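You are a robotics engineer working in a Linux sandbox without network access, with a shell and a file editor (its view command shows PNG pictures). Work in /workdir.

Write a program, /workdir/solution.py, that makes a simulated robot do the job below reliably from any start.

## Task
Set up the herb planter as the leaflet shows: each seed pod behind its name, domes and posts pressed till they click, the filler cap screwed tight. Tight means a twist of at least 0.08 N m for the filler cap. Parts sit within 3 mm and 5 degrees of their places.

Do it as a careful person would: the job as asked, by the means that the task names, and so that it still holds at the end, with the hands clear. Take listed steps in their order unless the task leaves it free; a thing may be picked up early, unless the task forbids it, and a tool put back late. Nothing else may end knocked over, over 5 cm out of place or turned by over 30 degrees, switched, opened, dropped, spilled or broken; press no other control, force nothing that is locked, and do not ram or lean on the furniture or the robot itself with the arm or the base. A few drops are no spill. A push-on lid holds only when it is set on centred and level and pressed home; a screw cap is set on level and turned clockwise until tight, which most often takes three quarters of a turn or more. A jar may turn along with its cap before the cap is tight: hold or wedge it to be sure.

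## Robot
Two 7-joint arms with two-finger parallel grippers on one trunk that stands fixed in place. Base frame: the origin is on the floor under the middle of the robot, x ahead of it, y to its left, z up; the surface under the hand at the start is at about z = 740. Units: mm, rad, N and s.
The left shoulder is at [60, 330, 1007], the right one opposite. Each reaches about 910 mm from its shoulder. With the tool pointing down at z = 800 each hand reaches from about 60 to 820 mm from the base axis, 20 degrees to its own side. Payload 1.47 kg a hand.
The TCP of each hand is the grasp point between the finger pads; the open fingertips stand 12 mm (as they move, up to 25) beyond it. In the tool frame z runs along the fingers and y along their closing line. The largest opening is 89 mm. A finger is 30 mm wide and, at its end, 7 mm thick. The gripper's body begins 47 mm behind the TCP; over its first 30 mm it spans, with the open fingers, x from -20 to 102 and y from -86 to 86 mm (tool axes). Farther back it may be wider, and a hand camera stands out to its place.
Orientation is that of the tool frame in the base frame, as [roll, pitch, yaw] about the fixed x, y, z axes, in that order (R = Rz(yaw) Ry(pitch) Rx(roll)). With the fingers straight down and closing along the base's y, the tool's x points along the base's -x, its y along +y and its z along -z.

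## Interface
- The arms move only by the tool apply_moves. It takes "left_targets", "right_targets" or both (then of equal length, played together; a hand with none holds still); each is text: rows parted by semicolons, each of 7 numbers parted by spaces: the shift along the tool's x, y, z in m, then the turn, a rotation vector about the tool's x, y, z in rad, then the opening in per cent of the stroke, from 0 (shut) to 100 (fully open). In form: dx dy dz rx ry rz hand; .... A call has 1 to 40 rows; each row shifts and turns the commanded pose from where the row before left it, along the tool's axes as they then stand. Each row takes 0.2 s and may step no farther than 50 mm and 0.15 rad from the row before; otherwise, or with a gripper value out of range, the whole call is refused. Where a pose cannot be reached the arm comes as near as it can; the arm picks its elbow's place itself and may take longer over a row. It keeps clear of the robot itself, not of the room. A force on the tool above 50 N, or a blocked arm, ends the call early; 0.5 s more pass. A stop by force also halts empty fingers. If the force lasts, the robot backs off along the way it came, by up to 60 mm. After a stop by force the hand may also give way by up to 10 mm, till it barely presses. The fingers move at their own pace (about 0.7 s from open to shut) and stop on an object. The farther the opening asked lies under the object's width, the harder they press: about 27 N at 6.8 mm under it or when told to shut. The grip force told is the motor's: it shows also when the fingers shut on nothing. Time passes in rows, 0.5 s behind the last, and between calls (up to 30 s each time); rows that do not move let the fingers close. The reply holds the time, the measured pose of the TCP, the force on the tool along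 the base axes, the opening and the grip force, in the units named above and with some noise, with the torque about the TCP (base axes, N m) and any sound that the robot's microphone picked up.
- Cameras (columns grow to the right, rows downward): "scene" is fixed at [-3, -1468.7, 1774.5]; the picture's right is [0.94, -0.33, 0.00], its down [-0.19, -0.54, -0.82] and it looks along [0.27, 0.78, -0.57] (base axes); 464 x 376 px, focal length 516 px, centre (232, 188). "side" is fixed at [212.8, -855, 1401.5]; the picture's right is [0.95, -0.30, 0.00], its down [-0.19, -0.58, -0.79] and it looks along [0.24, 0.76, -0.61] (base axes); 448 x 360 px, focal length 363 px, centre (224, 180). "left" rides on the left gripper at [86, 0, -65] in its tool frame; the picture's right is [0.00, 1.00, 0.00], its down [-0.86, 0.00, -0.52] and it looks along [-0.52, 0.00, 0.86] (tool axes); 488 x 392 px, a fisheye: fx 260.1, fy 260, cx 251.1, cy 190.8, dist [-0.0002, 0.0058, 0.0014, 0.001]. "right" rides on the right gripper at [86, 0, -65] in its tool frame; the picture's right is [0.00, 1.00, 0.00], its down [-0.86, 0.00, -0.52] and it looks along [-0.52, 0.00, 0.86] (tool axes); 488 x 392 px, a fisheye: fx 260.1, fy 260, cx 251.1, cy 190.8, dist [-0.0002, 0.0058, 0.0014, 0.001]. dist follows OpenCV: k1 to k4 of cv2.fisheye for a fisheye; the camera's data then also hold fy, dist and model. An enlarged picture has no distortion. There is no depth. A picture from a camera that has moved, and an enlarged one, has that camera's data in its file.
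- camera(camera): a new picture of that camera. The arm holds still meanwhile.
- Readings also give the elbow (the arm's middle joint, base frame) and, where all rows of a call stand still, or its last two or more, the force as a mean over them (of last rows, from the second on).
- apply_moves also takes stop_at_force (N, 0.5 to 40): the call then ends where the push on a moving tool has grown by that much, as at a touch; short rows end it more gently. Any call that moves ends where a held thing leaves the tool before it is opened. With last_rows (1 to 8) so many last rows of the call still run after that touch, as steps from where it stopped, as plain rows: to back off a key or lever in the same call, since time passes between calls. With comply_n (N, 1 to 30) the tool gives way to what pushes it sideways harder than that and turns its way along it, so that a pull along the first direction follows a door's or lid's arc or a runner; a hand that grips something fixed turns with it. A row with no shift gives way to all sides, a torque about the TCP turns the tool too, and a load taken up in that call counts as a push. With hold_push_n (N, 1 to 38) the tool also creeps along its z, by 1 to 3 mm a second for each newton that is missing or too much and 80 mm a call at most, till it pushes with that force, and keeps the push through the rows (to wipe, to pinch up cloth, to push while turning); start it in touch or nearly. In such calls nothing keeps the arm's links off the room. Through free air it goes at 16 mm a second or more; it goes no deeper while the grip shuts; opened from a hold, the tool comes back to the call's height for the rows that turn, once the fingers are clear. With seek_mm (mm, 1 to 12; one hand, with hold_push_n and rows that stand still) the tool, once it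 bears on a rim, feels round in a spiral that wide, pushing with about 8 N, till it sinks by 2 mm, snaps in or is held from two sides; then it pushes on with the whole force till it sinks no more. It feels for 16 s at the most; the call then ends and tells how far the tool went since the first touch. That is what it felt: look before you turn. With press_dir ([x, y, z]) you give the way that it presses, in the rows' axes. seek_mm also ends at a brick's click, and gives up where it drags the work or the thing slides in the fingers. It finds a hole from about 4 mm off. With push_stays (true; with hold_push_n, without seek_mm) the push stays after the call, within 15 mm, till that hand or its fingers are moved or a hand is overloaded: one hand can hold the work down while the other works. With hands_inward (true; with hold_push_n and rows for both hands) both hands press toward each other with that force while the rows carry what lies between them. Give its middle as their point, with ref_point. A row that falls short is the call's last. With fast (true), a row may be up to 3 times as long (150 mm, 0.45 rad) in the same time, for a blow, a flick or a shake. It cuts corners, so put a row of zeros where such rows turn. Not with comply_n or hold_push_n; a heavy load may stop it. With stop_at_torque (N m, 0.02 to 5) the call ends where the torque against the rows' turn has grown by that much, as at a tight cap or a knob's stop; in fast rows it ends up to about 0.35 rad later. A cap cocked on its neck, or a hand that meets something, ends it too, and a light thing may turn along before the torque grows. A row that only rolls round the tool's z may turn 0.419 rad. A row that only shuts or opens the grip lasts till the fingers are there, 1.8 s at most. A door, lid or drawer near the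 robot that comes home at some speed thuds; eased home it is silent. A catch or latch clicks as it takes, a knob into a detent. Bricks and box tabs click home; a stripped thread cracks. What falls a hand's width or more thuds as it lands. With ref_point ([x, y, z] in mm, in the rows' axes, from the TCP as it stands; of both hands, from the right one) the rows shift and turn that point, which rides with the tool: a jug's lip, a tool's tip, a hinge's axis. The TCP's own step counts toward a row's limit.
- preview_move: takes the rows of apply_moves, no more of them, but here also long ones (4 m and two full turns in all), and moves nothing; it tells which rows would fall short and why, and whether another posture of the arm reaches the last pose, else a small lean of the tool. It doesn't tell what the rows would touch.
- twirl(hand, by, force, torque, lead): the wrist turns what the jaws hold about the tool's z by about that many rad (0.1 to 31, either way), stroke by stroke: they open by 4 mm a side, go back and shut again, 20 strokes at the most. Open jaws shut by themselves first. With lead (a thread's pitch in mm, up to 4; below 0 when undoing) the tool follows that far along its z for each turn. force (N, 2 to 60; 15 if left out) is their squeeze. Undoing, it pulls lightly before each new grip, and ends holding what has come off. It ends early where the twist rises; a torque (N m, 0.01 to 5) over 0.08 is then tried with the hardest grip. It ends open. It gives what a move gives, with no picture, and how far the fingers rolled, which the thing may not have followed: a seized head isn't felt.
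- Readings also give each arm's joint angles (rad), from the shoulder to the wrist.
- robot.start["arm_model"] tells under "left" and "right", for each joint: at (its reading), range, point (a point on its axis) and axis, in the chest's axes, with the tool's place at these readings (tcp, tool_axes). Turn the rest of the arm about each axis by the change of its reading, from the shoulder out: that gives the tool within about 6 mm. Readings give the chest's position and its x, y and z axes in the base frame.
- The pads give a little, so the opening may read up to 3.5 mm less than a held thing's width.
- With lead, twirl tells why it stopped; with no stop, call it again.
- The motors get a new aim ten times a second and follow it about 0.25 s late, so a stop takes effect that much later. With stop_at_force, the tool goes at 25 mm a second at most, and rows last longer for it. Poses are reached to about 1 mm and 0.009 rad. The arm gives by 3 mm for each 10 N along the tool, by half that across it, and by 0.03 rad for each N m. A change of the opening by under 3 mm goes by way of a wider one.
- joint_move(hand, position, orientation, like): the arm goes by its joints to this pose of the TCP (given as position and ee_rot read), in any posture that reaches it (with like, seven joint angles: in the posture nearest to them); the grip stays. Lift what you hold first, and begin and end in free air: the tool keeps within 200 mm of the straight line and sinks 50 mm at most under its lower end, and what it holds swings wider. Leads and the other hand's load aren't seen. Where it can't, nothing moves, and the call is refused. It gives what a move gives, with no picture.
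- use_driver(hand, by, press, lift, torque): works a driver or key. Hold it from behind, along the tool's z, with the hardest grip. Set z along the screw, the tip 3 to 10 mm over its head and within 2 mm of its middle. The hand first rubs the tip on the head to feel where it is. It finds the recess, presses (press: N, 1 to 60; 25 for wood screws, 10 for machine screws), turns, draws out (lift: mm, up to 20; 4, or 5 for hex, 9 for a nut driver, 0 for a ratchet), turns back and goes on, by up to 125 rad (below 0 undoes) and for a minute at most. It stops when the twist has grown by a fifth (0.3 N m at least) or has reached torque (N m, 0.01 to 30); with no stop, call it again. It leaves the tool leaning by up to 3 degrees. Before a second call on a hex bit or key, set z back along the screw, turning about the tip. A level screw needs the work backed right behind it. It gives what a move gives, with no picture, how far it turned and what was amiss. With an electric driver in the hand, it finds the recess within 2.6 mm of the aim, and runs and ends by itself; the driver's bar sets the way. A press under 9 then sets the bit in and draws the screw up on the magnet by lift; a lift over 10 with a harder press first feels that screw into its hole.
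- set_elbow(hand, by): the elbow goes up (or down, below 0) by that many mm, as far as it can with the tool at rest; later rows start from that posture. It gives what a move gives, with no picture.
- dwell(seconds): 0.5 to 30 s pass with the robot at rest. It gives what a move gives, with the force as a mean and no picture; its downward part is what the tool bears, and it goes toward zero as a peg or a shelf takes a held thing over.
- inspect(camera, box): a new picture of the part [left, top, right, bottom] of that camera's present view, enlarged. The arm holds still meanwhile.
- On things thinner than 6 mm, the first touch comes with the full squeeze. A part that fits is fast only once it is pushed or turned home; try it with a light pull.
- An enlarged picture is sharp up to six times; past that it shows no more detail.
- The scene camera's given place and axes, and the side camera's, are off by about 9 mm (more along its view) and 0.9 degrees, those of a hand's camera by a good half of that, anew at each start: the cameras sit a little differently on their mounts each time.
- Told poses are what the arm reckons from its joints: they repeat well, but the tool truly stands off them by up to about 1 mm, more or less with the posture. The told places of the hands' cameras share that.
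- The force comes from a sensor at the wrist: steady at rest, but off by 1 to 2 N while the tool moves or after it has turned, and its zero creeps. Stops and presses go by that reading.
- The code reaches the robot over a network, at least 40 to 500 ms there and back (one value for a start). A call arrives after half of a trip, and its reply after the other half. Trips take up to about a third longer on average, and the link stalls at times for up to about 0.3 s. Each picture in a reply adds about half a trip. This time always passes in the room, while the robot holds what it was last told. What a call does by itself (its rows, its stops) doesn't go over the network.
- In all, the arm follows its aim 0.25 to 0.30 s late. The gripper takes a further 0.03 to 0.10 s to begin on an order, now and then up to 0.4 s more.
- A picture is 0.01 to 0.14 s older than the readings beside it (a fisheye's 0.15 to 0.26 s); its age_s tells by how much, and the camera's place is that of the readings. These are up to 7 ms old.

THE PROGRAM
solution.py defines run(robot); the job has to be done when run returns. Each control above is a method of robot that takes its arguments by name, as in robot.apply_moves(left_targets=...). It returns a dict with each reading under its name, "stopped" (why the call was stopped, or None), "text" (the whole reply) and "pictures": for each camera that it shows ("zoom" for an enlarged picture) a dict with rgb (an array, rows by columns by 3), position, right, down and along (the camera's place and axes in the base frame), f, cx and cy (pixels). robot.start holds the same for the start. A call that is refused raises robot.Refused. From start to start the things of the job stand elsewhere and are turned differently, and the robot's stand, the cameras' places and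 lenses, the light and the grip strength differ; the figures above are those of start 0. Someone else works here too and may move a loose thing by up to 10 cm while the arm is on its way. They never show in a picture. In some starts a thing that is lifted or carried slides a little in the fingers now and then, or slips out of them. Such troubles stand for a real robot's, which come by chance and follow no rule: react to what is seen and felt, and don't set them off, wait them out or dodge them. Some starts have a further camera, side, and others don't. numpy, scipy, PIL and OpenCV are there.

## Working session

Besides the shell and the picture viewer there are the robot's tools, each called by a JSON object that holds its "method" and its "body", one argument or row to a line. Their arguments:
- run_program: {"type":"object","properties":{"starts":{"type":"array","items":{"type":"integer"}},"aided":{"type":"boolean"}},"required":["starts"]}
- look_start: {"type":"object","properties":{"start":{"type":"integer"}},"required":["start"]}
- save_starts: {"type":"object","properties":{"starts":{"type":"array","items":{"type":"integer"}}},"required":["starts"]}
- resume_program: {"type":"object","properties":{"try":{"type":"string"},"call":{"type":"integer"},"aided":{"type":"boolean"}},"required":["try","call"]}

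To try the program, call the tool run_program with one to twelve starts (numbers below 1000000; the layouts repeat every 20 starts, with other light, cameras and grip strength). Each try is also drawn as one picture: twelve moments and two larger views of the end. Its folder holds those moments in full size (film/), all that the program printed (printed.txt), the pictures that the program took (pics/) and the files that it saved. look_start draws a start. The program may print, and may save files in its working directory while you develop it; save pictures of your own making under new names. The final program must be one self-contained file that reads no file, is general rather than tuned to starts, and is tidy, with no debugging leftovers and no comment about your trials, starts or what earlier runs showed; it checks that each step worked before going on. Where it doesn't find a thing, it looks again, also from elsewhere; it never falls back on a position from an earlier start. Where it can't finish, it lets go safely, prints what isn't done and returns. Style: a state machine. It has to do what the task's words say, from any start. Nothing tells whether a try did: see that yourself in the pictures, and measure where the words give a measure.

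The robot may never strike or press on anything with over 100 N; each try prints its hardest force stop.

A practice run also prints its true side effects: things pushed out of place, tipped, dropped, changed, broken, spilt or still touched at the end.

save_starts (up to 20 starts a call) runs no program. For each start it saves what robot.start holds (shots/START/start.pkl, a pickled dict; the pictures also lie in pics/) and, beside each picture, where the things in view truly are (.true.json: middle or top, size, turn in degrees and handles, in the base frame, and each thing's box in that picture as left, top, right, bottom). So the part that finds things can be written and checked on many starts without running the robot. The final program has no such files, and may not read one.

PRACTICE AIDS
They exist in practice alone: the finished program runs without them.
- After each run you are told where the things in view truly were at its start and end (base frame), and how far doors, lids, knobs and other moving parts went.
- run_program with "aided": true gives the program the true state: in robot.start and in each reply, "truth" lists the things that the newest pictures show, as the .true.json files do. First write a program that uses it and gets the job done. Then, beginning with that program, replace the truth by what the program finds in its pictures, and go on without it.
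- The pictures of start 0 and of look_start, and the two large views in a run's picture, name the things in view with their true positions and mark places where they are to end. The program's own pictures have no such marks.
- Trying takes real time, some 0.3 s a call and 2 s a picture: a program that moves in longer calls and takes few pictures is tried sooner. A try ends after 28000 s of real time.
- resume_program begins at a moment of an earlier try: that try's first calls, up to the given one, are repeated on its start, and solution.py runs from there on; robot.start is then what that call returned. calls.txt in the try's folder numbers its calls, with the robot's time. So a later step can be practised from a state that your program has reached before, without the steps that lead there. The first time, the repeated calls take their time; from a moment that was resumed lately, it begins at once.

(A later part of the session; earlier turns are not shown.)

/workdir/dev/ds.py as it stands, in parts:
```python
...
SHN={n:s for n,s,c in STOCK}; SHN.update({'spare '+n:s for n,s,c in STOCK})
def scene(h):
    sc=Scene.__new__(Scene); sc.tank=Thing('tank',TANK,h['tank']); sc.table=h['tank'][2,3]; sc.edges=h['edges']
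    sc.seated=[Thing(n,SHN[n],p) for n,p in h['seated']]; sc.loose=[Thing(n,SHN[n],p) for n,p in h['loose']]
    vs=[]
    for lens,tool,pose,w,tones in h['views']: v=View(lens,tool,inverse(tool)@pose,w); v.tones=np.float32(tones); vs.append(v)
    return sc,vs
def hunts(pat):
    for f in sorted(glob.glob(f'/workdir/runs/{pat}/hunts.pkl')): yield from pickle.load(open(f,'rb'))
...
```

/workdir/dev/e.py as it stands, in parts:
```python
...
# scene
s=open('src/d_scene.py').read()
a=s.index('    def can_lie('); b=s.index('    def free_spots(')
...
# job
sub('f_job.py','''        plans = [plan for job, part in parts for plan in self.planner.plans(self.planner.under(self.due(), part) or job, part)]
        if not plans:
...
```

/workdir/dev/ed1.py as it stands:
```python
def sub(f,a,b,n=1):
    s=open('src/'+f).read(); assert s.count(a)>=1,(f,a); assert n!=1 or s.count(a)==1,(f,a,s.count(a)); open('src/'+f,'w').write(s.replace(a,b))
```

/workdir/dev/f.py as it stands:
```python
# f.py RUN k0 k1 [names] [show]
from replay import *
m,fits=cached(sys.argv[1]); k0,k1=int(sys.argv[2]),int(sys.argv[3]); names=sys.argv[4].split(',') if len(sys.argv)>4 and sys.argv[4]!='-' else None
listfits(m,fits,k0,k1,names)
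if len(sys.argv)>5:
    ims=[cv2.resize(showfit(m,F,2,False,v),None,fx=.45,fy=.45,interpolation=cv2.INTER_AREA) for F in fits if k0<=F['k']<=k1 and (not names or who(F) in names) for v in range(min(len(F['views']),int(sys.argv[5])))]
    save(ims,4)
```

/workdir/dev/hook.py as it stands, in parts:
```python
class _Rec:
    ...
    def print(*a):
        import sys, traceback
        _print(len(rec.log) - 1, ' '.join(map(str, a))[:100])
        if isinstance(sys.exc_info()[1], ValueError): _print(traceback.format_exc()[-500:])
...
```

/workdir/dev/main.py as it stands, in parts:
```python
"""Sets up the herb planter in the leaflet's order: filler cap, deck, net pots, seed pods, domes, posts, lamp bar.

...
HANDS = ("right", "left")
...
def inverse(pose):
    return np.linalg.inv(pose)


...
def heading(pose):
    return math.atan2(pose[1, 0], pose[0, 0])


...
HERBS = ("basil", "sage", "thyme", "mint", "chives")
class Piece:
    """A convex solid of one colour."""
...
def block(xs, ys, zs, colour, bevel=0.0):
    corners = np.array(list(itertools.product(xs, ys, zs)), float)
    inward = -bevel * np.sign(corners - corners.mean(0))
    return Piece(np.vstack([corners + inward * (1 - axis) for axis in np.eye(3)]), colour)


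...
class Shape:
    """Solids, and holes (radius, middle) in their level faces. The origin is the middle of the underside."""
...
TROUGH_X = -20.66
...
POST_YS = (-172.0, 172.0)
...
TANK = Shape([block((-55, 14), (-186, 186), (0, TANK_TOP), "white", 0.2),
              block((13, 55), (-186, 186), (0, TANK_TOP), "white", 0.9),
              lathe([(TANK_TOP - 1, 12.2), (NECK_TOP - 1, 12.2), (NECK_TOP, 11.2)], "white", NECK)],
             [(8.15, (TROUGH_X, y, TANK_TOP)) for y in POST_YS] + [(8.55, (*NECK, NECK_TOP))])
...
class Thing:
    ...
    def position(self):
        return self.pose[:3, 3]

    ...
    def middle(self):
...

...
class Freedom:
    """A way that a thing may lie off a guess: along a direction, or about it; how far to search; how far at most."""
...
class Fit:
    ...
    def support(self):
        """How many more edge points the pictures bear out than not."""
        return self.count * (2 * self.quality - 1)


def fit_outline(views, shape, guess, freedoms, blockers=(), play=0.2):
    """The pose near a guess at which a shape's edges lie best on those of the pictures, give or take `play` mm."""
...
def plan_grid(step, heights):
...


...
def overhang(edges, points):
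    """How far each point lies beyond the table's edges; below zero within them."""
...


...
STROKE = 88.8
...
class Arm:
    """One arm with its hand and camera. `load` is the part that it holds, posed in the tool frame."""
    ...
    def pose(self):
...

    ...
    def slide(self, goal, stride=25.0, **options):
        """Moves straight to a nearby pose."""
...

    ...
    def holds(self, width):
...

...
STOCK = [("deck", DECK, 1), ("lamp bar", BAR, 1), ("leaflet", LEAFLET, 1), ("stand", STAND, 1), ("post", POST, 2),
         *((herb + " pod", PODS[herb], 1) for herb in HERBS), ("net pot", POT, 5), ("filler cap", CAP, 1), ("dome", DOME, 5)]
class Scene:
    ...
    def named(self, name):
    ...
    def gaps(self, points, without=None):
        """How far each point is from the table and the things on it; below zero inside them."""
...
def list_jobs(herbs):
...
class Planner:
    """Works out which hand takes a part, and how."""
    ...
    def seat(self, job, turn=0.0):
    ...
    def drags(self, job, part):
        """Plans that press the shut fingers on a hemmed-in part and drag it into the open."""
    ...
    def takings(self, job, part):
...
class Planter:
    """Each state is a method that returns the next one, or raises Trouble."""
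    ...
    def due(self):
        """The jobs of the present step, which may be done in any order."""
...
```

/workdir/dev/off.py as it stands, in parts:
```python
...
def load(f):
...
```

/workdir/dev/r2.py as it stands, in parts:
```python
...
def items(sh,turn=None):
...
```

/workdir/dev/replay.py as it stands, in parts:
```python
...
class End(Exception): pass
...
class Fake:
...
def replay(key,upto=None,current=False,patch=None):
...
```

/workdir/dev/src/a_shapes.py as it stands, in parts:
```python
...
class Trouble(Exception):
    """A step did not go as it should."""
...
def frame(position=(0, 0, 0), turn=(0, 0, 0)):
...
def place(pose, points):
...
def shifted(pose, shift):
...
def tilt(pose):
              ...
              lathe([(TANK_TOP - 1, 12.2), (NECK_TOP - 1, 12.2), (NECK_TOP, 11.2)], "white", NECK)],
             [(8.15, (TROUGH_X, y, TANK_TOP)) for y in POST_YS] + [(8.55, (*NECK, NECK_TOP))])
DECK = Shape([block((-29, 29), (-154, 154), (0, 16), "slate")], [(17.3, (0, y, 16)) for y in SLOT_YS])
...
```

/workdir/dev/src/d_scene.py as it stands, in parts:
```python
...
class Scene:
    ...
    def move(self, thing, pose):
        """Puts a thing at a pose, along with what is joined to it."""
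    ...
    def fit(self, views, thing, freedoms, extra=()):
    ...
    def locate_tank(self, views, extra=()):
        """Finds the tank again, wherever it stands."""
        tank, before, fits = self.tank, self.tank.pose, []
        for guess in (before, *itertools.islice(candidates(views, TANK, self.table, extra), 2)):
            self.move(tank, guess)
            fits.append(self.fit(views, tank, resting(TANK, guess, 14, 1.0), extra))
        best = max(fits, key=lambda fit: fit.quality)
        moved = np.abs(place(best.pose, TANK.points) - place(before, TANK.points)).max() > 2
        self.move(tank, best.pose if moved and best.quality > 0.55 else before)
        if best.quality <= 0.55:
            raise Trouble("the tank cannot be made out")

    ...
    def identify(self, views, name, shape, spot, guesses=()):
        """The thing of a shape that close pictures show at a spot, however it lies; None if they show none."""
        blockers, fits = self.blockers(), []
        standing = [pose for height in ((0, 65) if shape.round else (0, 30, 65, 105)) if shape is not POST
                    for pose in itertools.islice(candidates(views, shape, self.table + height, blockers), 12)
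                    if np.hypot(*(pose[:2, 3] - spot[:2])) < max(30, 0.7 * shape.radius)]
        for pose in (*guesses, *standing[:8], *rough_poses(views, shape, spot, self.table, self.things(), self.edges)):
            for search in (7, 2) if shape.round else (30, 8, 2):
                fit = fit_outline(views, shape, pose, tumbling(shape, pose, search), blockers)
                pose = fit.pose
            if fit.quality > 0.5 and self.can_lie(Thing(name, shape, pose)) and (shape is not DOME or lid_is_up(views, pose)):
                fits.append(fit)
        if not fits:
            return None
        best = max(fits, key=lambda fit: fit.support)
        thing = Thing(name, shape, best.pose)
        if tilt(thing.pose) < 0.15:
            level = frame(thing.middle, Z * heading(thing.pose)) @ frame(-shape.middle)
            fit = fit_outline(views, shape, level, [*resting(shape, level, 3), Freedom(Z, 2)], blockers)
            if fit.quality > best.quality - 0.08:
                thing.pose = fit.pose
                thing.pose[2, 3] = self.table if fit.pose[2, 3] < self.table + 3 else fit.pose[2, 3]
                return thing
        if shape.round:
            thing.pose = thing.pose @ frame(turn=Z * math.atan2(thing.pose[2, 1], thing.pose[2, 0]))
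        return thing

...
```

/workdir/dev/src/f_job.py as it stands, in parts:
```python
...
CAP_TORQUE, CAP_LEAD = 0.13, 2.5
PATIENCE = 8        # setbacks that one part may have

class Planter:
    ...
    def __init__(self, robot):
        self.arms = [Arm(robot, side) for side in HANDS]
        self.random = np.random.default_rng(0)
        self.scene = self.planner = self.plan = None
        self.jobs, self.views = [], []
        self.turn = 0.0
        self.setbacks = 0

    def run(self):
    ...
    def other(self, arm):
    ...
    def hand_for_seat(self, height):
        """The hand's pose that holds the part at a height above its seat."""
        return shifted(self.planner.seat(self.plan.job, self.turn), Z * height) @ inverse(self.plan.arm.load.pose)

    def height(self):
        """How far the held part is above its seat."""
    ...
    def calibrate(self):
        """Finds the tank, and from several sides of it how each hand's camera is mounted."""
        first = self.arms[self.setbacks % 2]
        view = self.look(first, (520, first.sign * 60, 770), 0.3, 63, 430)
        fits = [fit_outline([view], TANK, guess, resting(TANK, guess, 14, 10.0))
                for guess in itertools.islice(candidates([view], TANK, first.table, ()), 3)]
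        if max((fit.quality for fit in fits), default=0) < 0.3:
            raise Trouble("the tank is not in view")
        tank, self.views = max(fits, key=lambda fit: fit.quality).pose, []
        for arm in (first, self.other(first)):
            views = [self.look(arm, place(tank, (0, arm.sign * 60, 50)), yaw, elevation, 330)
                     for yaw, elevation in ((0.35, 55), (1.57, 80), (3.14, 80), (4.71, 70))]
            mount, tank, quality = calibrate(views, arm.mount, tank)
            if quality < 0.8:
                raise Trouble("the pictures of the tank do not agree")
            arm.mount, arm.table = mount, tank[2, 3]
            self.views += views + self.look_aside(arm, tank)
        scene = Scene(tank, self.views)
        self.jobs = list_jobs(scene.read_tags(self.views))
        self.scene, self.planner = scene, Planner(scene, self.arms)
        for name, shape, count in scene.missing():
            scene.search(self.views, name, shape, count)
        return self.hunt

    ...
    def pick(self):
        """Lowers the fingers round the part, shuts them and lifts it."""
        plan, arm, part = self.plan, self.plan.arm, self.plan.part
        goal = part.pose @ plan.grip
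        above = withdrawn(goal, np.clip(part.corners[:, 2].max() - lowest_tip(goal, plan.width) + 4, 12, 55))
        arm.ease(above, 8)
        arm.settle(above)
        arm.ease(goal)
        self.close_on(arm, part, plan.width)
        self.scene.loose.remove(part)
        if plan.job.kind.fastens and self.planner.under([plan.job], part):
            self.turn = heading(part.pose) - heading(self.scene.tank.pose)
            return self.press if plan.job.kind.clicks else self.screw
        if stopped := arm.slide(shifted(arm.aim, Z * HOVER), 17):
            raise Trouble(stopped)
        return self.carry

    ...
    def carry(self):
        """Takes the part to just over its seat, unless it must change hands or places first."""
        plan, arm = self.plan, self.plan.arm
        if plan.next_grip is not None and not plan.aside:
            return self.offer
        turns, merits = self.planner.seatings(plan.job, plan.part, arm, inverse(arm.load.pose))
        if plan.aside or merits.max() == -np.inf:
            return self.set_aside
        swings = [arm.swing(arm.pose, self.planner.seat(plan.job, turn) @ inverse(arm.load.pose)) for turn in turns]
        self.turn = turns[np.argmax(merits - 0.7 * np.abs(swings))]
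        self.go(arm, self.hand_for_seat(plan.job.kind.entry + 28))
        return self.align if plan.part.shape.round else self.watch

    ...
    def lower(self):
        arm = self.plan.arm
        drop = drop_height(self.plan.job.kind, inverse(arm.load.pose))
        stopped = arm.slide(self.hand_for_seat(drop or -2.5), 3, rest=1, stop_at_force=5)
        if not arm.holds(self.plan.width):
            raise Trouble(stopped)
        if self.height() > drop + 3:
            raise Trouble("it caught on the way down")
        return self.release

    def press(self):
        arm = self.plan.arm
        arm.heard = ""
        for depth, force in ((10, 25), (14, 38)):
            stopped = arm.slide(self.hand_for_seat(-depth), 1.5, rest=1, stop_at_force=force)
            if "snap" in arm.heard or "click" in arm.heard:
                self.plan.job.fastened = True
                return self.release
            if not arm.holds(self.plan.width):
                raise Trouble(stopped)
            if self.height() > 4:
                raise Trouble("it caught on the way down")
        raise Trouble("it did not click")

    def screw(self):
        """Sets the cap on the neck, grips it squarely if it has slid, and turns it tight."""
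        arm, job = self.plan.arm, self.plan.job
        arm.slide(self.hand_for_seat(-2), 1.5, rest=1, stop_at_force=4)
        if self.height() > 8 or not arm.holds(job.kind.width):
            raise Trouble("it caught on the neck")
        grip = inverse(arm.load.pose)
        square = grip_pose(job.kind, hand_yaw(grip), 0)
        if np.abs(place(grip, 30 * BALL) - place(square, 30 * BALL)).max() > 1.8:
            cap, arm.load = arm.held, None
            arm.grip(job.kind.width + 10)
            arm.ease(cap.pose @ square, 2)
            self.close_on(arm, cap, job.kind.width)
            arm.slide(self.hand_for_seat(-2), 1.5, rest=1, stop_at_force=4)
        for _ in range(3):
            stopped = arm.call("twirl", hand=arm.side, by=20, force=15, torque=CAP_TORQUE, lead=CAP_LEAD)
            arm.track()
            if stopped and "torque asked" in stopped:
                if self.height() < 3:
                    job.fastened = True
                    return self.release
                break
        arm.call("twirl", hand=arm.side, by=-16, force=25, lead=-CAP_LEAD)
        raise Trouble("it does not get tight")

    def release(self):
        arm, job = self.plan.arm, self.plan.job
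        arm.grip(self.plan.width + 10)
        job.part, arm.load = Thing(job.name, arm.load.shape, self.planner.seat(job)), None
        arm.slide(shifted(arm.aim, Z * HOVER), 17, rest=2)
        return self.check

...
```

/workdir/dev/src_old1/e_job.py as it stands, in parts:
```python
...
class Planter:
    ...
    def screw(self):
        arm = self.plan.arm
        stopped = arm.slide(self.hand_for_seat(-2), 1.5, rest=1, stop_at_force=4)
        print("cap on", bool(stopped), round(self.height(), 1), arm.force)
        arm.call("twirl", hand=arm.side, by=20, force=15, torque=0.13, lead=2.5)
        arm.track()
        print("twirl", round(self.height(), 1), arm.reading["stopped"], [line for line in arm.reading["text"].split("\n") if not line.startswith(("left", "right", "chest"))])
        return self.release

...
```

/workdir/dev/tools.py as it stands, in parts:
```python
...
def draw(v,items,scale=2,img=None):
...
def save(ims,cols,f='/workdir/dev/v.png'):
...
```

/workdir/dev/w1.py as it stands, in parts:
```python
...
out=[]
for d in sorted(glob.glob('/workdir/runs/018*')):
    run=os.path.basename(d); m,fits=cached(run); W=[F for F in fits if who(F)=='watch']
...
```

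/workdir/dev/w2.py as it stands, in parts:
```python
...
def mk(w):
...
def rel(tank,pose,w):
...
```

View /workdir/dev/v.png

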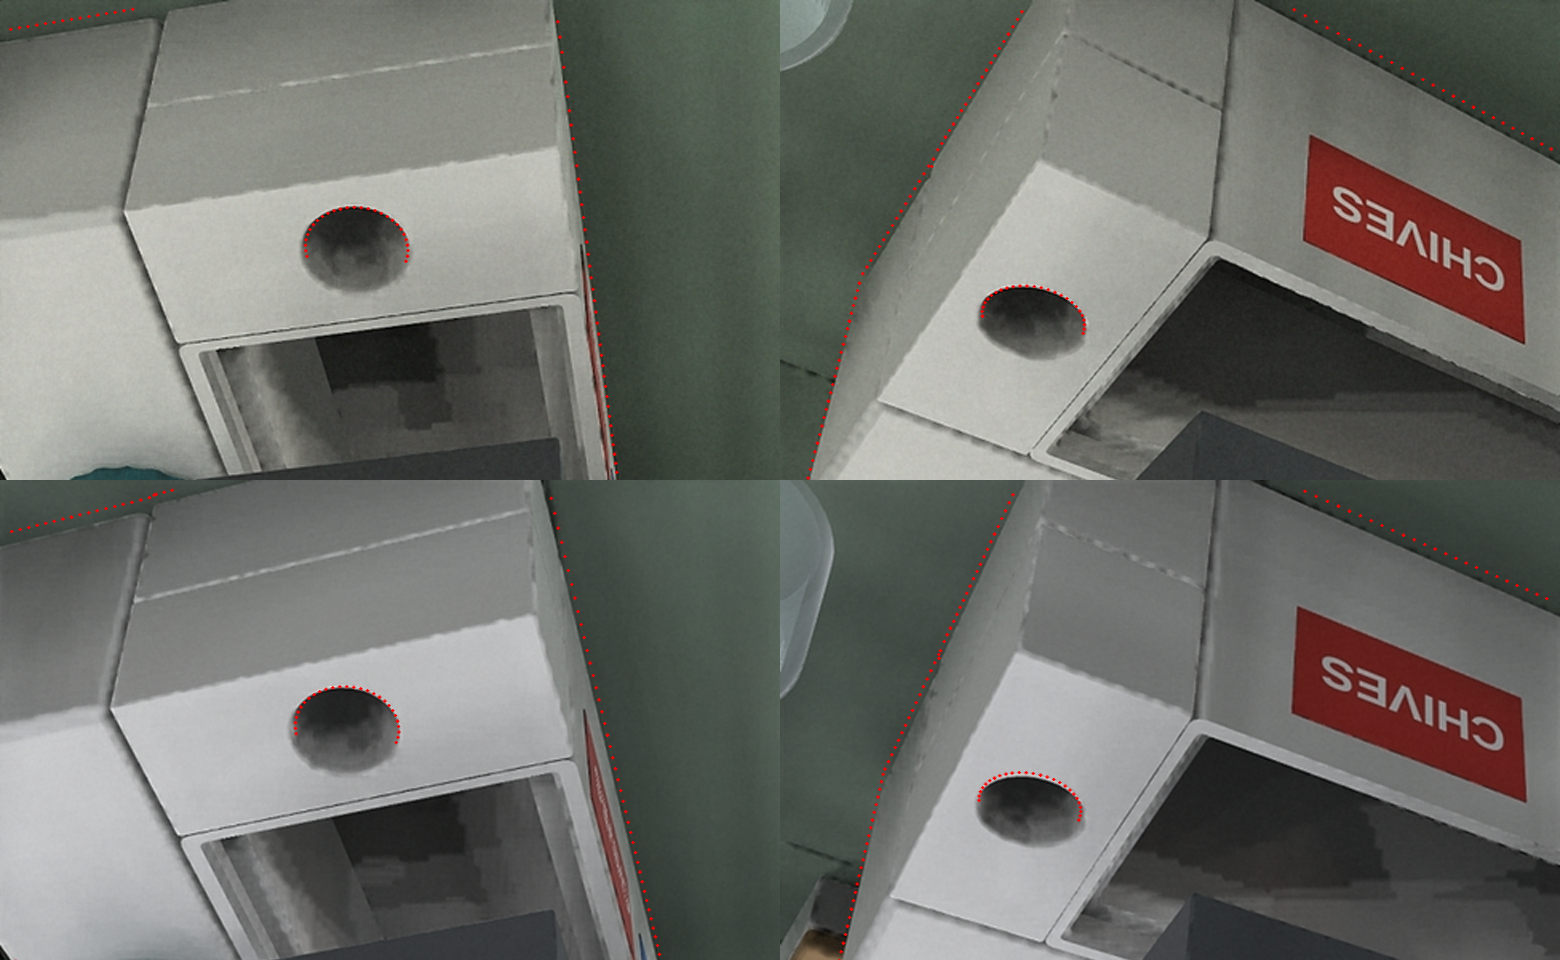

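```bash
cd /workdir/dev; export OMP_NUM_THREADS=1; cat > w5.py <<'E'
from w2 import *
W=[w for w in pickle.load(open('watch.pkl','rb')) if w['sn']=='DECK']
MK=[mk(w) for w in W]
def model(c1=0,c2=0.9,front=-55,end=186,foot=0,fe=-55,back=55,hole=8.15):
    trough=Piece([(x,y,z) for y in(-159,159) for x,z in((front,60),(front,c1+.01),(front+c1,0),(14,0),(14,60))],'white')
    return Shape([trough,block((13,back),(-end,end),(0,60),'white',c2),*(block((fe,14),(s*158,s*end),(foot,60),'white') for s in(-1,1)),TANK.pieces[2]],[(hole,(TROUGH_X,y,60)) for y in POST_YS])
def score(sh,show=False):
    qs=[];rs=[]
    for w,(V,body,part,guide,cap) in zip(W,MK):
        across,along,up=guide.pose[:3,:3].T
        fr=[Freedom(across,4,3.0),Freedom(along,7,6.0),Freedom(up,4,3.0),Freedom(up,0.015,0.01,guide.middle),Freedom(across,0,0.02,guide.middle)]
        f=fit_outline(V,sh,guide.pose,fr,(body,part,cap),play=0.45); qs.append(f.quality)
        d=inverse(f.pose)@w['old'][1]; g=inverse(w['tank'])@w['part']; rs.append(d[:3,3]-g[:3,3])
        if show: print(w['run'][-2:],w['k'],rel(f.pose,w['old'][1],w),'%.2f'%f.quality)
    return 'q %.3f'%np.mean(qs),np.median(rs,0).round(2),np.std(rs,0).round(2)
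if __name__=='__main__':
    for kw in eval(sys.argv[1]): print(kw,*score(model(**kw),len(sys.argv)>2),flush=True)
E
time python w5.py "[{},dict(c1=1.5,c2=1.5),dict(c1=2,c2=2),dict(c1=3,c2=2),dict(c1=2,c2=3),dict(c1=2,c2=2,hole=8.5),dict(c1=2,c2=2,front=-54.5,fe=-54.5),dict(c1=2,c2=2,front=-54,fe=-54),dict(c1=2,c2=2,end=185.5),dict(c1=2,c2=2,foot=1),dict(c1=2,c2=2,back=54.5)]"
```

```text
{} q 0.764 [0.39 0.13 0.85] [0.47 1.69 0.5 ]
{'c1': 1.5, 'c2': 1.5} q 0.824 [0.36 0.17 0.66] [0.48 1.72 0.63]
{'c1': 2, 'c2': 2} q 0.831 [0.56 0.11 0.36] [0.49 1.72 0.56]
{'c1': 3, 'c2': 2} q 0.795 [0.46 0.21 0.45] [0.52 1.67 0.53]
{'c1': 2, 'c2': 3} q 0.800 [0.38 0.06 0.14] [0.53 1.67 0.5 ]
{'c1': 2, 'c2': 2, 'hole': 8.5} q 0.860 [0.38 0.22 0.37] [0.5  1.64 0.53]
{'c1': 2, 'c2': 2, 'front': -54.5, 'fe': -54.5} q 0.823 [0.68 0.16 0.25] [0.51 1.73 0.56]
{'c1': 2, 'c2': 2, 'front': -54, 'fe': -54} q 0.780 [1.07 0.33 0.17] [0.57 1.7  0.6 ]
{'c1': 2, 'c2': 2, 'end': 185.5} q 0.846 [0.61 0.36 0.17] [0.49 1.72 0.57]
{'c1': 2, 'c2': 2, 'foot': 1} q 0.835 [0.39 0.11 0.38] [0.49 1.72 0.65]
{'c1': 2, 'c2': 2, 'back': 54.5} q 0.806 [0.38 0.09 0.2 ] [0.52 1.74 0.54]
real	0m55.786s
user	0m54.494s
sys	0m1.804s
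```

```bash
cd /workdir/dev; export OMP_NUM_THREADS=1; cat > dk.py <<'E'
from replay import *
for d in sorted(glob.glob('/workdir/runs/01[68]*')):
    R=Fake(os.path.basename(d)); out=[]; z0=None
    for k,(n,a,r) in enumerate(R.log[:130]):
        if isinstance(r,str) or n not in('apply_moves','twirl'): continue
        h=a.get('hand') or ('left' if 'left_targets' in a else 'right')
        if z0 is None and abs(r[h+'_gripper_width']-33.6)<1.5 and r[h+'_grasp_force']>10: z0=r[h+'_position'][2]+60.5
        if z0 and (a.get('stop_at_force')==4 and r[h+'_gripper_width']<40 or n=='twirl'): out.append('%d %s %s %.1f %s'%(k,n[:2],r[h+'_position'][:2],r[h+'_position'][2]-z0,[w for w in r['text'].split('\n') if 'roll' in w][:1] if n=='twirl' and d[-2:]=='36' else ''))
    print(d[-2:],*out,sep=' | ')
E
python dk.py; python f.py 018_start36 36 56 | cut -c1-100
```

```text
t1 | 42 ap [544.2, -78.0] 5.6  | 43 tw [544.2, -78.0] 0.1 
10 | 44 ap [453.0, -232.1] 5.6  | 48 ap [452.7, -232.0] 3.3  | 49 tw [452.9, -232.8] -1.8 
11 | 44 ap [472.2, -212.5] 5.9  | 45 tw [471.4, -212.8] -0.1 
t2 | 66 ap [578.9, -143.9] 5.6  | 67 tw [577.8, -143.7] -0.2 
t7 | 41 ap [549.4, -121.6] 5.5  | 42 tw [547.8, -121.1] 1.3 
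t8 | 53 ap [481.7, -116.2] 5.3  | 54 tw [481.2, -116.5] -0.2 
28 | 42 ap [483.0, -116.0] 5.4  | 43 tw [483.1, -115.0] -0.1 
29 | 42 ap [472.3, -172.0] 8.9  | 46 ap [470.9, -171.9] 6.8  | 47 tw [469.6, -171.2] 1.6 
30 | 42 ap [455.0, -233.1] 5.6  | 43 tw [454.4, -232.2] -0.8 
31 | 44 ap [473.4, -213.5] 5.7  | 45 tw [472.9, -212.4] -0.4 
32 | 43 ap [544.8, -149.0] 5.8  | 44 tw [545.4, -148.6] -0.8 
33 | 42 ap [435.5, -230.6] 5.6  | 43 tw [435.5, -230.2] 0.4 
34 | 42 ap [622.0, -101.0] 7.6  | 43 tw [621.7, -101.2] 2.6 
35 | 44 ap [469.1, -115.2] 5.8  | 45 tw [469.0, -114.4] 0.4 
36 | 42 ap [501.1, -124.6] 8.3  | 55 ap [501.0, -125.0] 5.6  | 56 tw [500.8, -125.0] 0.1 ['fingers rolled: 12.514']
37 | 44 ap [637.0, -117.9] 7.7  | 45 tw [635.6, -117.5] 0.8 
38 | 42 ap [599.1, -156.2] 5.8  | 43 tw [599.5, -156.1] -0.4 
39 | 42 ap [505.3, -83.5] 5.4  | 43 tw [504.3, -83.3] 0.2 
k 39 measure_load CAP q 0.66 n 237 d [ 0.1 -0.1  0.5] r [-0.  1.  0.]
k 39 measure_load CAP q 0.68 n 237 d [0.6 0.1 1. ] r [ 3. -9. -0.]
k 40 follow TANK_MOUTHS q 0.85 n 34 d [0.3 0.1 0. ] r [0. 0. 0.]
k 49 locate_tank TANK q 0.90 n 420 d [ 0.1 -1.  -0.5] r [0. 0. 3.]
k 49 locate_tank TANK q 0.90 n 420 d [ 1.3 -0.6 -0.5] r [0. 0. 4.]
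k 49 locate_tank TANK q 0.23 n 427 d [ 6.  -0.6 -0.2] r [0. 0. 2.]
k 52 measure_load CAP q 0.65 n 233 d [-0.1 -0.1  0.3] r [ 0. -0.  0.]
k 52 measure_load CAP q 0.67 n 234 d [ 0.2 -0.   0.6] r [  3. -11.   0.]
k 53 follow TANK_MOUTHS q 0.88 n 33 d [ 0.2 -0.3  0. ] r [0. 0. 0.]
```

```bash
cd /workdir/dev; export OMP_NUM_THREADS=1; rm -f ../runs/018*/fits.pkl; python - <<'E'
from ed1 import sub
sub('a_shapes.py','[(8.15, (TROUGH_X','[(8.4, (TROUGH_X')
sub('d_scene.py','''        best = max(fits, key=lambda fit: fit.quality)
        moved =''','''        best = max(fits, key=lambda fit: fit.support)
        found = best.quality > 0.55 and best.count > 100
        moved =''')
sub('d_scene.py','''        self.move(tank, best.pose if moved and best.quality > 0.55 else before)
        if best.quality <= 0.55:
''','''        self.move(tank, best.pose if moved and found else before)
        if not found:
''')
sub('f_job.py','''        if max((fit.quality for fit in fits), default=0) < 0.3:
            raise Trouble("the tank is not in view")
        tank, self.views = max(fits, key=lambda fit: fit.quality).pose, []
''','''        fits = [fit for fit in fits if fit.quality > 0.3 and fit.count > 50]
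        if not fits:
            raise Trouble("the tank is not in view")
        tank, self.views = max(fits, key=lambda fit: fit.quality).pose, []
''')
sub('f_job.py','''PATIENCE = 8 ''','''NUDGES = list(itertools.product((0, 1.2, -1.2), (0, 1.5, -1.5)))
PATIENCE = 8 ''')
sub('f_job.py','''        self.turn = 0.0
        self.setbacks = 0
''','''        self.turn = 0.0
        self.nudges = self.setbacks = 0
''')
sub('f_job.py','''        return shifted(self.planner.seat(self.plan.job, self.turn), Z * height) @ inverse(self.plan.arm.load.pose)
''','''        seat = self.planner.seat(self.plan.job, self.turn)
        return seat @ frame((*NUDGES[self.nudges], height)) @ inverse(self.plan.arm.load.pose)
''')
sub('f_job.py','''        self.scene.loose.remove(part)
        if plan.job.kind.fastens''','''        self.scene.loose.remove(part)
        self.nudges = 0
        if plan.job.kind.fastens''')
sub('f_job.py','''        self.turn = turns[np.argmax(merits - 0.7 * np.abs(swings))]
''','''        self.turn, self.nudges = turns[np.argmax(merits - 0.7 * np.abs(swings))], 0
''')
sub('f_job.py','''        if self.height() > drop + 3:
            raise Trouble("it caught on the way down")
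        return self.release
''','''        return self.nudge if self.height() > drop + 3 else self.release
''')
sub('f_job.py','''            if self.height() > 4:
                raise Trouble("it caught on the way down")
''','''            if self.height() > 4:
                return self.nudge
''')
sub('f_job.py','''        arm.slide(self.hand_for_seat(-2), 1.5, rest=1, stop_at_force=4)
        if self.height() > 8 or not arm.holds(job.kind.width):
            raise Trouble("it caught on the neck")
''','''        stopped = arm.slide(self.hand_for_seat(-2), 1.5, rest=1, stop_at_force=4)
        if not arm.holds(job.kind.width):
            raise Trouble(stopped)
        if self.height() > 7.5:
            return self.nudge
''')
sub('f_job.py','''    def release(self):
''','''    def nudge(self):
        """A part that has caught on a rim is tried again a little to one side after the other."""
        if self.nudges + 1 == len(NUDGES):
            raise Trouble("it catches on the way down")
        self.plan.arm.slide(shifted(self.plan.arm.aim, Z * 3))
        self.nudges += 1
        return self.approach

    def release(self):
''')
E
cat tools.py | head -30; cat ds.py; python - <<'E'
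from ds import *
for i in range(20,28):
    run='017_start%d'%i
    for h in hunts(run):
        for c in h['close']:
            if c.get('found') is not None: print(run,c['k'],c['name'],place(c['found'],SHN[c['name']].middle).round(),'%.2f'%tilt(c['found']),end='; ')
    print()
E
```

```text
import sys, pickle, json, glob, importlib, numpy as np, cv2
src=''.join(open(f).read() for f in sorted(glob.glob('/workdir/dev/src/*.py')))
open('/workdir/dev/main.py','w').write(src)
sys.path.insert(0,'/workdir/dev')
from main import *
import main
np.set_printoptions(suppress=True,linewidth=200,precision=2)
def toolpose(r,h):
    T=np.eye(4);T[:3,:3]=Rotation.from_euler('xyz',r[h+'_ee_rot']).as_matrix();T[:3,3]=r[h+'_position'];return T
def campose(c):
    T=np.eye(4);T[:3,:3]=Rotation.from_matrix(np.array([c['right'],c['down'],c['along']]).T).as_matrix();T[:3,3]=c['position'];return T
def tabcol(v):
    g=np.stack(np.meshgrid(np.arange(300,700,12.),np.arange(-550,450,12.),[740.]),-1).reshape(-1,3)
    g=g[v.sees(g)]; c=v.sample(v.rgb,v.pixels(g)[None])[0]
    green=c[:,1]/(c[:,0]+c[:,2]+10); lo,hi=np.percentile(green,[50,90])
    return np.median(c[(green>=lo)&(green<=hi)],0)
def draw(v,items,scale=2,img=None):
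    im=cv2.resize(v.lens['rgb'],None,fx=scale,fy=scale,interpolation=cv2.INTER_CUBIC) if img is None else img
    for shape,pose,label in items:
        e=shape.edges(place(inverse(pose),v.eye),3/v.focal[0]); px=v.pixels(place(pose,e[0]))
        for p in px[v.contains(px)]: cv2.circle(im,tuple(np.int32((p+.5)*scale*4-2)),2,(255,0,255),-1,cv2.LINE_AA,2)
        c=(v.pixels(pose[:3,3])*scale).astype(int); cv2.putText(im,label,tuple(c),0,.45,(255,255,0),1,cv2.LINE_AA)
    return im
def save(ims,cols,f='/workdir/dev/v.png'):
    H=max(i.shape[0] for i in ims);W=max(i.shape[1] for i in ims)
    ims=[np.pad(i,((0,H-i.shape[0]),(0,W-i.shape[1]),(0,0))) for i in ims]; ims+=[ims[0]*0]*(-len(ims)%cols)
    cv2.imwrite(f,np.vstack([np.hstack(ims[r:r+cols]) for r in range(0,len(ims),cols)])[...,::-1])
# ds.py RUN... : snapshots of every hunt, and fits.pkl
from replay import *
import io,contextlib
def pv(v): return (v.lens,v.tool,v.pose.copy(),v.width,np.float16(v.tones))
def snap(key):
    H=[]
    def patch(m,R,P):
        hunt=m.Planter.hunt; ident=m.Scene.identify
        def truth():
            out={}
            for j in range(max(R.k-18,0),R.k+1):
                r=R.log[j][2]
                if isinstance(r,dict):
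                    for t in r.get('truth',[]): out[(t['name'],tuple(round(c/6) for c in t['centre']))]=t
            return list(out.values())
        def state(sc): return dict(tank=sc.tank.pose.copy(),edges=sc.edges,seated=[(t.name,t.pose.copy()) for t in sc.seated],loose=[(t.name,t.pose.copy()) for t in sc.loose])
        def hunt_(self):
            miss=[(n,c) for n,s,c in self.scene.missing()]
            if miss: H.append(dict(run=key,k=R.k,miss=miss,views=[pv(v) for v in self.views],truth=truth(),close=[],**state(self.scene)))
            return hunt(self)
        hunt_.__name__='hunt'
        def ident_(self,views,name,shape,spot,guesses=()):
            st=state(self); th=ident(self,views,name,shape,spot,guesses)
            if H: H[-1]['close'].append(dict(k=R.k,name=name,spot=spot,views=[pv(v) for v in views],found=th and th.pose.copy(),**st))
            return th
        m.Planter.hunt=hunt_; m.Scene.identify=ident_
    with contextlib.redirect_stdout(io.StringIO()): m,R,P,fits,views=replay(key,patch=patch)
    for F in fits: F['sn']=shapename(m,F['shape'])
    pickle.dump([F for F in fits if who(F)!='identify'],open(rundir(key)+'/fits.pkl','wb')); pickle.dump(H,open(rundir(key)+'/hunts.pkl','wb')); print(key,R.k,len(H))
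SHN={n:s for n,s,c in STOCK}; SHN.update({'spare '+n:s for n,s,c in STOCK})
def scene(h):
    sc=Scene.__new__(Scene); sc.tank=Thing('tank',TANK,h['tank']); sc.table=h['tank'][2,3]; sc.edges=h['edges']
    sc.seated=[Thing(n,SHN[n],p) for n,p in h['seated']]; sc.loose=[Thing(n,SHN[n],p) for n,p in h['loose']]
    vs=[]
    for lens,tool,pose,w,tones in h['views']: v=View(lens,tool,inverse(tool)@pose,w); v.tones=np.float32(tones); vs.append(v)
    return sc,vs
def hunts(pat):
    for f in sorted(glob.glob(f'/workdir/runs/{pat}/hunts.pkl')): yield from pickle.load(open(f,'rb'))
if __name__=='__main__':
    for k in sys.argv[1:]: snap(k)
017_start20 70 filler cap [ 497. -204.  808.] 0.01; 017_start20 188 dome [ 388. -207.  756.] 0.00; 017_start20 251 dome [ 425. -389.  756.] 0.00; 
017_start21 97 net pot [492. 132. 837.] 0.00; 017_start21 154 net pot [431. 397. 758.] 1.32; 017_start21 210 sage pod [ 559. -172.  753.] 1.49; 017_start21 259 sage pod [ 559. -172.  753.] 1.48; 017_start21 390 sage pod [872. 195. 845.] 2.29; 
017_start22 69 filler cap [ 574. -513.  749.] 3.13; 017_start22 109 filler cap [ 490. -519.  749.] 3.14; 017_start22 146 filler cap [ 410. -551.  749.] 3.14; 017_start22 186 filler cap [ 520. -500.  749.] 3.14; 017_start22 225 filler cap [ 379. -550.  749.] 3.14; 017_start22 423 dome [505. -94. 825.] 0.06; 017_start22 501 dome [389. -11. 756.] 0.00; 
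017_start23 93 net pot [680. 338. 767.] 0.00; 017_start23 151 net pot [514. 111. 767.] 0.00; 017_start23 208 mint pod [ 536. -180.  803.] 0.06; 017_start23 248 thyme pod [ 597. -209.  832.] 0.00; 
017_start24 72 filler cap [ 545. -280.  807.] 0.02; 017_start24 147 net pot [395. 177. 767.] 0.00; 017_start24 290 dome [ 380. -536.  755.] 0.00; 
017_start25 188 post [565.  -3. 801.] 1.57; 017_start25 243 post [ 578. -105.  800.] 1.58; 017_start25 324 post [552.  26. 800.] 1.53; 017_start25 376 post [ 578. -125.  799.] 1.58; 
017_start26 292 post [ 444. -123.  800.] 1.54; 
017_start27 69 filler cap [ 582. -400.  749.] 3.14; 017_start27 109 filler cap [ 501. -420.  749.] 3.14; 017_start27 146 filler cap [ 580. -450.  749.] 3.14; 017_start27 185 filler cap [ 511. -419.  749.] 3.14; 017_start27 225 filler cap [ 560. -480.  749.] 3.14; 017_start27 424 dome [ 381. -268.  756.] 0.00; 
```

```bash
cd /workdir/dev; export OMP_NUM_THREADS=1; cat > sc0.py <<'E'
from replay import *
import io,contextlib
out=[]
for d in sorted(glob.glob('/workdir/runs/018*')):
    run=os.path.basename(d)
    def patch(m,R,P):
        def choose(self): raise End()
        m.Planter.choose=choose
    with contextlib.redirect_stdout(io.StringIO()): m,R,P,fits,views=replay(run,patch=patch)
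    sc=P.scene; st={k:v for k,v in R.start.items() if k!='pictures'}; st['pictures']={h:{k:v for k,v in R.start['pictures'][h].items() if k!='rgb'} for h in HANDS}
    out.append(dict(run=run,tank=sc.tank.pose,edges=sc.edges,seated=[],loose=[(t.name,t.pose) for t in sc.loose],views=[],start=st))
    g=plan_grid(10.,[740.]).reshape(-1,3); g=g[overhang(sc.edges,g)<0]
    print(run,len(sc.loose),'table',g.min(0)[:2],g.max(0)[:2],[(t.name,t.position[:2].round()) for t in sc.loose if t.name in('leaflet','stand','filler cap')])
pickle.dump(out,open('scenes.pkl','wb'))
E
python sc0.py
cat > t14.py <<'E'
# t14.py NAME N: planner coverage for parts that lie anywhere between their place and their seat
from ds import *
import time,types,collections
name,N=sys.argv[1],int(sys.argv[2]); rng=np.random.default_rng(1); S=pickle.load(open('scenes.pkl','rb')); tally=collections.Counter()
LIE={'deck':[0,0,np.pi,np.pi/2],'lamp bar':[0,0,np.pi,np.pi/2],'filler cap':[0,np.pi],'net pot':[0,1.33,1.33,np.pi],'sage pod':[0,1.49,1.49,np.pi],'dome':[0,np.pi,np.pi/2],'post':[np.pi/2]}[name]
for n in range(N):
    h=S[n%len(S)]; sc,_=scene(h); arms=[Arm(types.SimpleNamespace(start=h['start']),s) for s in HANDS]; pl=Planner(sc,arms); jobs=list_jobs(HERBS)
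    first=[j for j in jobs if j.name==name]; job=first[rng.integers(len(first))]
    for j in jobs:
        j.part=Thing(j.name,SHN[j.name],pl.seat(j))
        if jobs.index(j)<jobs.index(job) and sc.named(j.name): sc.loose.remove(sc.named(j.name)[0]); sc.seated.append(j.part)
    part=sc.named(name)[0]; sc.loose.remove(part); src=part.middle; shape=part.shape
    for _ in range(500):
        lie=rng.choice(LIE); yaw=rng.uniform(-3.14,3.14) if shape.round else heading(part.pose)+rng.normal(0,.2)
        p=frame(src+rng.random()*(job.part.middle-src)+rng.normal(0,30 if shape.round else 15,3),Z*yaw)@frame(turn=Y*lie)@frame(-shape.middle)
        p=shifted(p,Z*(sc.table-place(p,shape.points)[:,2].min())); pts=place(p,shape.surface); pts=pts[pts[:,2]>sc.table+3]
        if sc.gaps(pts).min()>0 and overhang(sc.edges,place(p,shape.middle[None]))[0]<-10: break
    part.pose=p; sc.loose.append(part); gap=sc.gaps(shifted(np.eye(4),Z*0)[:3,3]+pts[pts[:,2]>sc.table+8]+Z*0,part); 
    if len(sys.argv)>3 and n!=int(sys.argv[3]): continue
    t=time.time(); P=pl.takings(job,part)
    if max([q.merit for q in P],default=-999)<-90: P+=[q for q in pl.drags(job,part) if q.merit>-np.inf]
    b=max(P,key=lambda q:q.merit) if P else None
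    key='none' if not b else 'drag' if b.drag is not None else 'aside' if b.aside else 'over' if b.next_grip is not None else 'direct'
    tally[round(lie,1),key]+=1
    if key=='none' or (b.merit<-60 and key!='drag'): print(n,h['run'][-2:],'lie %.1f'%lie,part.middle.round(),key,b and round(b.merit),'%.0fs'%(time.time()-t))
print(name,{'%s %s'%k:v for k,v in sorted(tally.items())})
E
(python t14.py deck 24; python t14.py 'lamp bar' 16; python t14.py 'filler cap' 12) > a.log 2>&1 & (python t14.py 'net pot' 20; python t14.py 'sage pod' 20; python t14.py dome 16; python t14.py post 12) > b.log 2>&1; wait; cat a.log b.log
```

```text
018_start28 22 table [ 240. -610.] [930. 590.] [('leaflet', array([636., -85.])), ('stand', array([606., 295.])), ('filler cap', array([ 332., -374.]))]
018_start29 22 table [ 240. -650.] [930. 540.] [('leaflet', array([ 635., -125.])), ('stand', array([501., 285.])), ('filler cap', array([ 401., -470.]))]
018_start30 22 table [ 230. -710.] [930. 480.] [('leaflet', array([ 651., -225.])), ('stand', array([545., 174.])), ('filler cap', array([ 458., -514.]))]
018_start31 22 table [ 240. -710.] [930. 480.] [('leaflet', array([ 639., -101.])), ('stand', array([565., 122.])), ('filler cap', array([ 428., -520.]))]
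018_start32 22 table [ 340. -660.] [940. 530.] [('leaflet', array([770., -55.])), ('stand', array([665., 170.])), ('filler cap', array([ 548., -450.]))]
018_start33 22 table [ 240. -710.] [930. 490.] [('leaflet', array([ 653., -105.])), ('stand', array([540., 152.])), ('filler cap', array([ 509., -481.]))]
018_start34 21 table [ 390. -610.] [940. 580.] [('stand', array([823., 228.])), ('filler cap', array([ 566., -437.]))]
018_start35 22 table [ 240. -660.] [930. 530.] [('leaflet', array([ 656., -122.])), ('stand', array([548., 200.])), ('filler cap', array([ 410., -511.]))]
018_start36 22 table [ 290. -600.] [940. 580.] [('leaflet', array([693.,  32.])), ('stand', array([563., 283.])), ('filler cap', array([ 500., -412.]))]
018_start37 22 table [ 390. -600.] [940. 580.] [('leaflet', array([817., -85.])), ('stand', array([716., 199.])), ('filler cap', array([ 483., -430.]))]
018_start38 22 table [ 390. -660.] [940. 530.] [('leaflet', array([790.,  -6.])), ('stand', array([654., 226.])), ('filler cap', array([ 615., -373.]))]
018_start39 22 table [ 290. -560.] [940. 630.] [('leaflet', array([703.,  23.])), ('stand', array([588., 331.])), ('filler cap', array([ 477., -403.]))]
Still running in the background as job /tmp/bash_jobs.1000/955b67aa84f4 (pid 6901).
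```

```bash
cd /workdir/dev; cat a.log b.log
```

```text
2 30 lie 1.6 [ 345. -120.  770.] none None 1s
5 33 lie 1.6 [ 293. -141.  769.] none None 0s
6 34 lie 1.6 [465.  -6. 770.] none None 1s
8 36 lie 1.6 [364. -43. 768.] none None 1s
12 28 lie 1.6 [256.  49. 769.] none None 1s
19 35 lie 1.6 [317. -56. 769.] none None 1s
22 38 lie 3.1 [447. -44. 747.] none None 3s
23 39 lie 1.6 [327.  13. 769.] none None 1s
deck {'0.0 direct': 8, '0.0 drag': 3, '1.6 none': 7, '3.1 drag': 1, '3.1 none': 1, '3.1 over': 4}
1 29 lie 1.6 [531. -97. 766.] none None 2s
3 31 lie 1.6 [ 538. -155.  765.] none None 1s
9 37 lie 3.1 [698. -77. 750.] none None 9s
10 38 lie 1.6 [652. -33. 763.] none None 1s
13 29 lie 3.1 [544. -78. 752.] aside -63 2s
14 30 lie 1.6 [536. -62. 765.] none None 2s
lamp bar {'0.0 direct': 3, '0.0 drag': 4, '1.6 none': 4, '3.1 aside': 4, '3.1 none': 1}
filler cap {'0.0 direct': 8, '3.1 aside': 1, '3.1 over': 3}
19 35 lie 1.3 [604. 159. 759.] aside -68 2s
net pot {'0.0 direct': 4, '1.3 aside': 3, '1.3 over': 5, '3.1 over': 8}
0 28 lie 1.5 [ 377. -132.  752.] aside -85 2s
sage pod {'0.0 direct': 8, '1.5 aside': 1, '1.5 drag': 4, '1.5 over': 4, '3.1 over': 3}
11 39 lie 0.0 [ 456. -182.  755.] aside -84 10s
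dome {'0.0 aside': 1, '0.0 direct': 5, '1.6 aside': 1, '1.6 over': 6, '3.1 over': 3}
4 32 lie 1.6 [605.  98. 748.] none None 9s
post {'1.6 aside': 3, '1.6 drag': 2, '1.6 none': 1, '1.6 over': 6}
```

```bash
cd /workdir/dev; export OMP_NUM_THREADS=1; cat > inject.py <<'E'


# ---- test only: fewer parts, and each is let go once on its way
import numpy as _np
_state = {}
STOCK[:] = [e for n, s, c in STOCK for e in ([(n, s, 2), ('spare ' + n, s, 3)] if c == 5 else [(n, s, c)])]
_list_jobs = list_jobs
def list_jobs(herbs):
    jobs = _list_jobs(herbs); r = _state['rng']
    slots = sorted(r.choice(5, 2, replace=False))
    cap, deck, pots, pods, domes, rest = jobs[0], jobs[1], jobs[2:7], jobs[7:12], jobs[12:17], jobs[17:]
    small = [g[i] for g in (pots, pods, domes) for i in slots]
    _state['todo'] = list(DROPS[_state['seed'] % len(DROPS)])
    t = _state['todo']
    return ([cap] if 'cap' in t else []) + ([deck] if {'deck', 'pot', 'pod', 'dome'} & set(t) else []) + \
        [j for j in small if {'pot': {'pot', 'pod', 'dome'}, 'pod': {'pod'}, 'dome': {'dome'}}[j.name.split()[-1]] & set(t)] + (rest if {'post', 'bar'} & set(t) else [])
_call = Arm.call
def _dropping(self, control, **a):
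    key = self.side + '_targets'
    if control == 'apply_moves' and self.load and self.opening == 0 and 'stop_at_force' not in a and _state.get('left'):
        kind = self.load.name.split()[-1]
        rows = a[key].split('; ')
        if _state['left'] <= len(rows):
            n = _state['left']; _state['left'] = None; _state['todo'].remove(kind); _state['dropped'].append(self.load.name)
            wide = 100 * min((self.width + 6) / STROKE, 1)
            if kind in ('pot', 'pod', 'dome', 'cap') and _state['rng'].random() < TIP:
                rows = rows[:n] + ['0 0 0 0 0.14 0 0'] * 8 + ['0 0 0 0 0 0 %.1f' % wide] * 2
            else:
                rows = [row if k < n - 1 else row.rsplit(' ', 1)[0] + ' %.1f' % wide for k, row in enumerate(rows[:n + 1])]
            _call(self, control, **{key: '; '.join(rows)})
            _call(self, control, **{key: '0 0 0 0 0 0 0'})
            return 'let go at %s' % self.pose[:3, 3].round()
        _state['left'] -= len(rows)
    return _call(self, control, **a)
Arm.call = _dropping
_pick = Planter.pick
def pick(self):
    p = self.plan; kind = p.job.name.split()[-1]
    fresh = any(_np.linalg.norm(p.part.middle - m) < 4 for m in _state['fresh'])
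    _state['left'] = int(_state['rng'].integers(5, 17)) if kind in _state['todo'] and fresh and p.next_grip is None and not p.aside else None
    return _pick(self)
Planter.pick = pick
_tick = Planter.tick_off
def _tick_off(self, job, part):
    _state['left'] = None
    if job.name in _state['dropped']: print('seated', job.name)
    _tick(self, job, part)
Planter.tick_off = _tick_off
_give_up = Planter.give_up
def _skip(self):
    gone = [self.plan.job if self.plan else self.due()[0]]
    keep, self.jobs = self.jobs, gone
    _give_up(self)
    self.jobs = keep
    if not self.scene or any(arm.load for arm in self.arms): return None
    for job in self.jobs:
        if job.base in gone or (job.name == 'lamp bar' and gone[0].name == 'post'): gone.append(job)
    self.jobs = [job for job in self.jobs if job not in gone]; self.setbacks = 0; self.plan = None
    name = gone[0].name
    STOCK[:] = [(n, s, c - (n == name)) for n, s, c in STOCK]
    return self.choose
Planter.give_up = _skip
_choose = Planter.choose
def choose(self):
    _state.setdefault('fresh', [t.middle for t in self.scene.loose])
    s = _choose(self)
    p = self.plan
    if p and (self.setbacks or p.aside or p.next_grip is not None or p.drag is not None):
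        print(p.job.name, p.arm.side[0], p.part.middle.round().astype(int), '%.1f' % tilt(p.part.pose), '%.0f' % p.merit, 'aside' * p.aside + 'over' * (p.next_grip is not None) + 'drag' * (p.drag is not None))
    return s
Planter.choose = choose
_init = Planter.__init__
def _init2(self, robot):
    _state['seed'] = int(robot.start['pictures']['left']['rgb'].sum()); _state['rng'] = _np.random.default_rng(_state['seed']); _state['todo'] = []; _state['dropped'] = []
    _init(self, robot)
Planter.__init__ = _init2
PATIENCE = 6
TIP = 0.7
E
python - <<'E'
from replay import *
def patch(m,R,P):
    def choose(self): raise End()
    m.Planter.choose=choose
m,R,P,fits,views=replay('018_start34',patch=patch)
Fs=[F for F in fits if F['shape'] is m.LEAFLET]
for F in Fs: print(len(F['views']),F['guess'][:3,3].round(),heading(F['guess']),F['fit'].pose[:3,3].round(),heading(F['fit'].pose),F['fit'].quality,F['fit'].count)
ims=[draw(v,[(m.LEAFLET,F['fit'].pose,'') for F in Fs[1::2]],1) for v in P.views]
save([cv2.resize(i,None,fx=.8,fy=.8,interpolation=cv2.INTER_AREA) for i in ims],4)
E
```

```text
1 [200. 360. 741.] 0.0 [199. 360. 741.] 0.0013979414383605937 0.3815285463510833 69
1 [199. 360. 741.] 0.0013979414383605937 [199. 360. 741.] 0.0013920853363388436 0.38138560133197535 69
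1 [ 210. -245.  741.] -0.08726646259971647 [ 199. -251.  741.] -0.0029917439023587874 0.38211720534253646 71
1 [ 199. -251.  741.] -0.0029917439023587874 [ 199. -251.  741.] -0.0029771820035061416 0.3824515891986594 71
1 [ 190. -370.  741.] -0.17453292519943292 [ 198. -381.  741.] -0.003104425341268516 0.38974018808172534 68
1 [ 198. -381.  741.] -0.003104425341268516 [ 199. -381.  741.] -0.0029035660636239505 0.36604244518680734 68
1 [210. 260. 741.] 0.08726646259971647 [199. 266. 741.] 0.0014081058278932917 0.38900633344492314 69
1 [199. 266. 741.] 0.0014081058278932917 [199. 266. 741.] 0.0013954130325978642 0.3933463463131685 69
```

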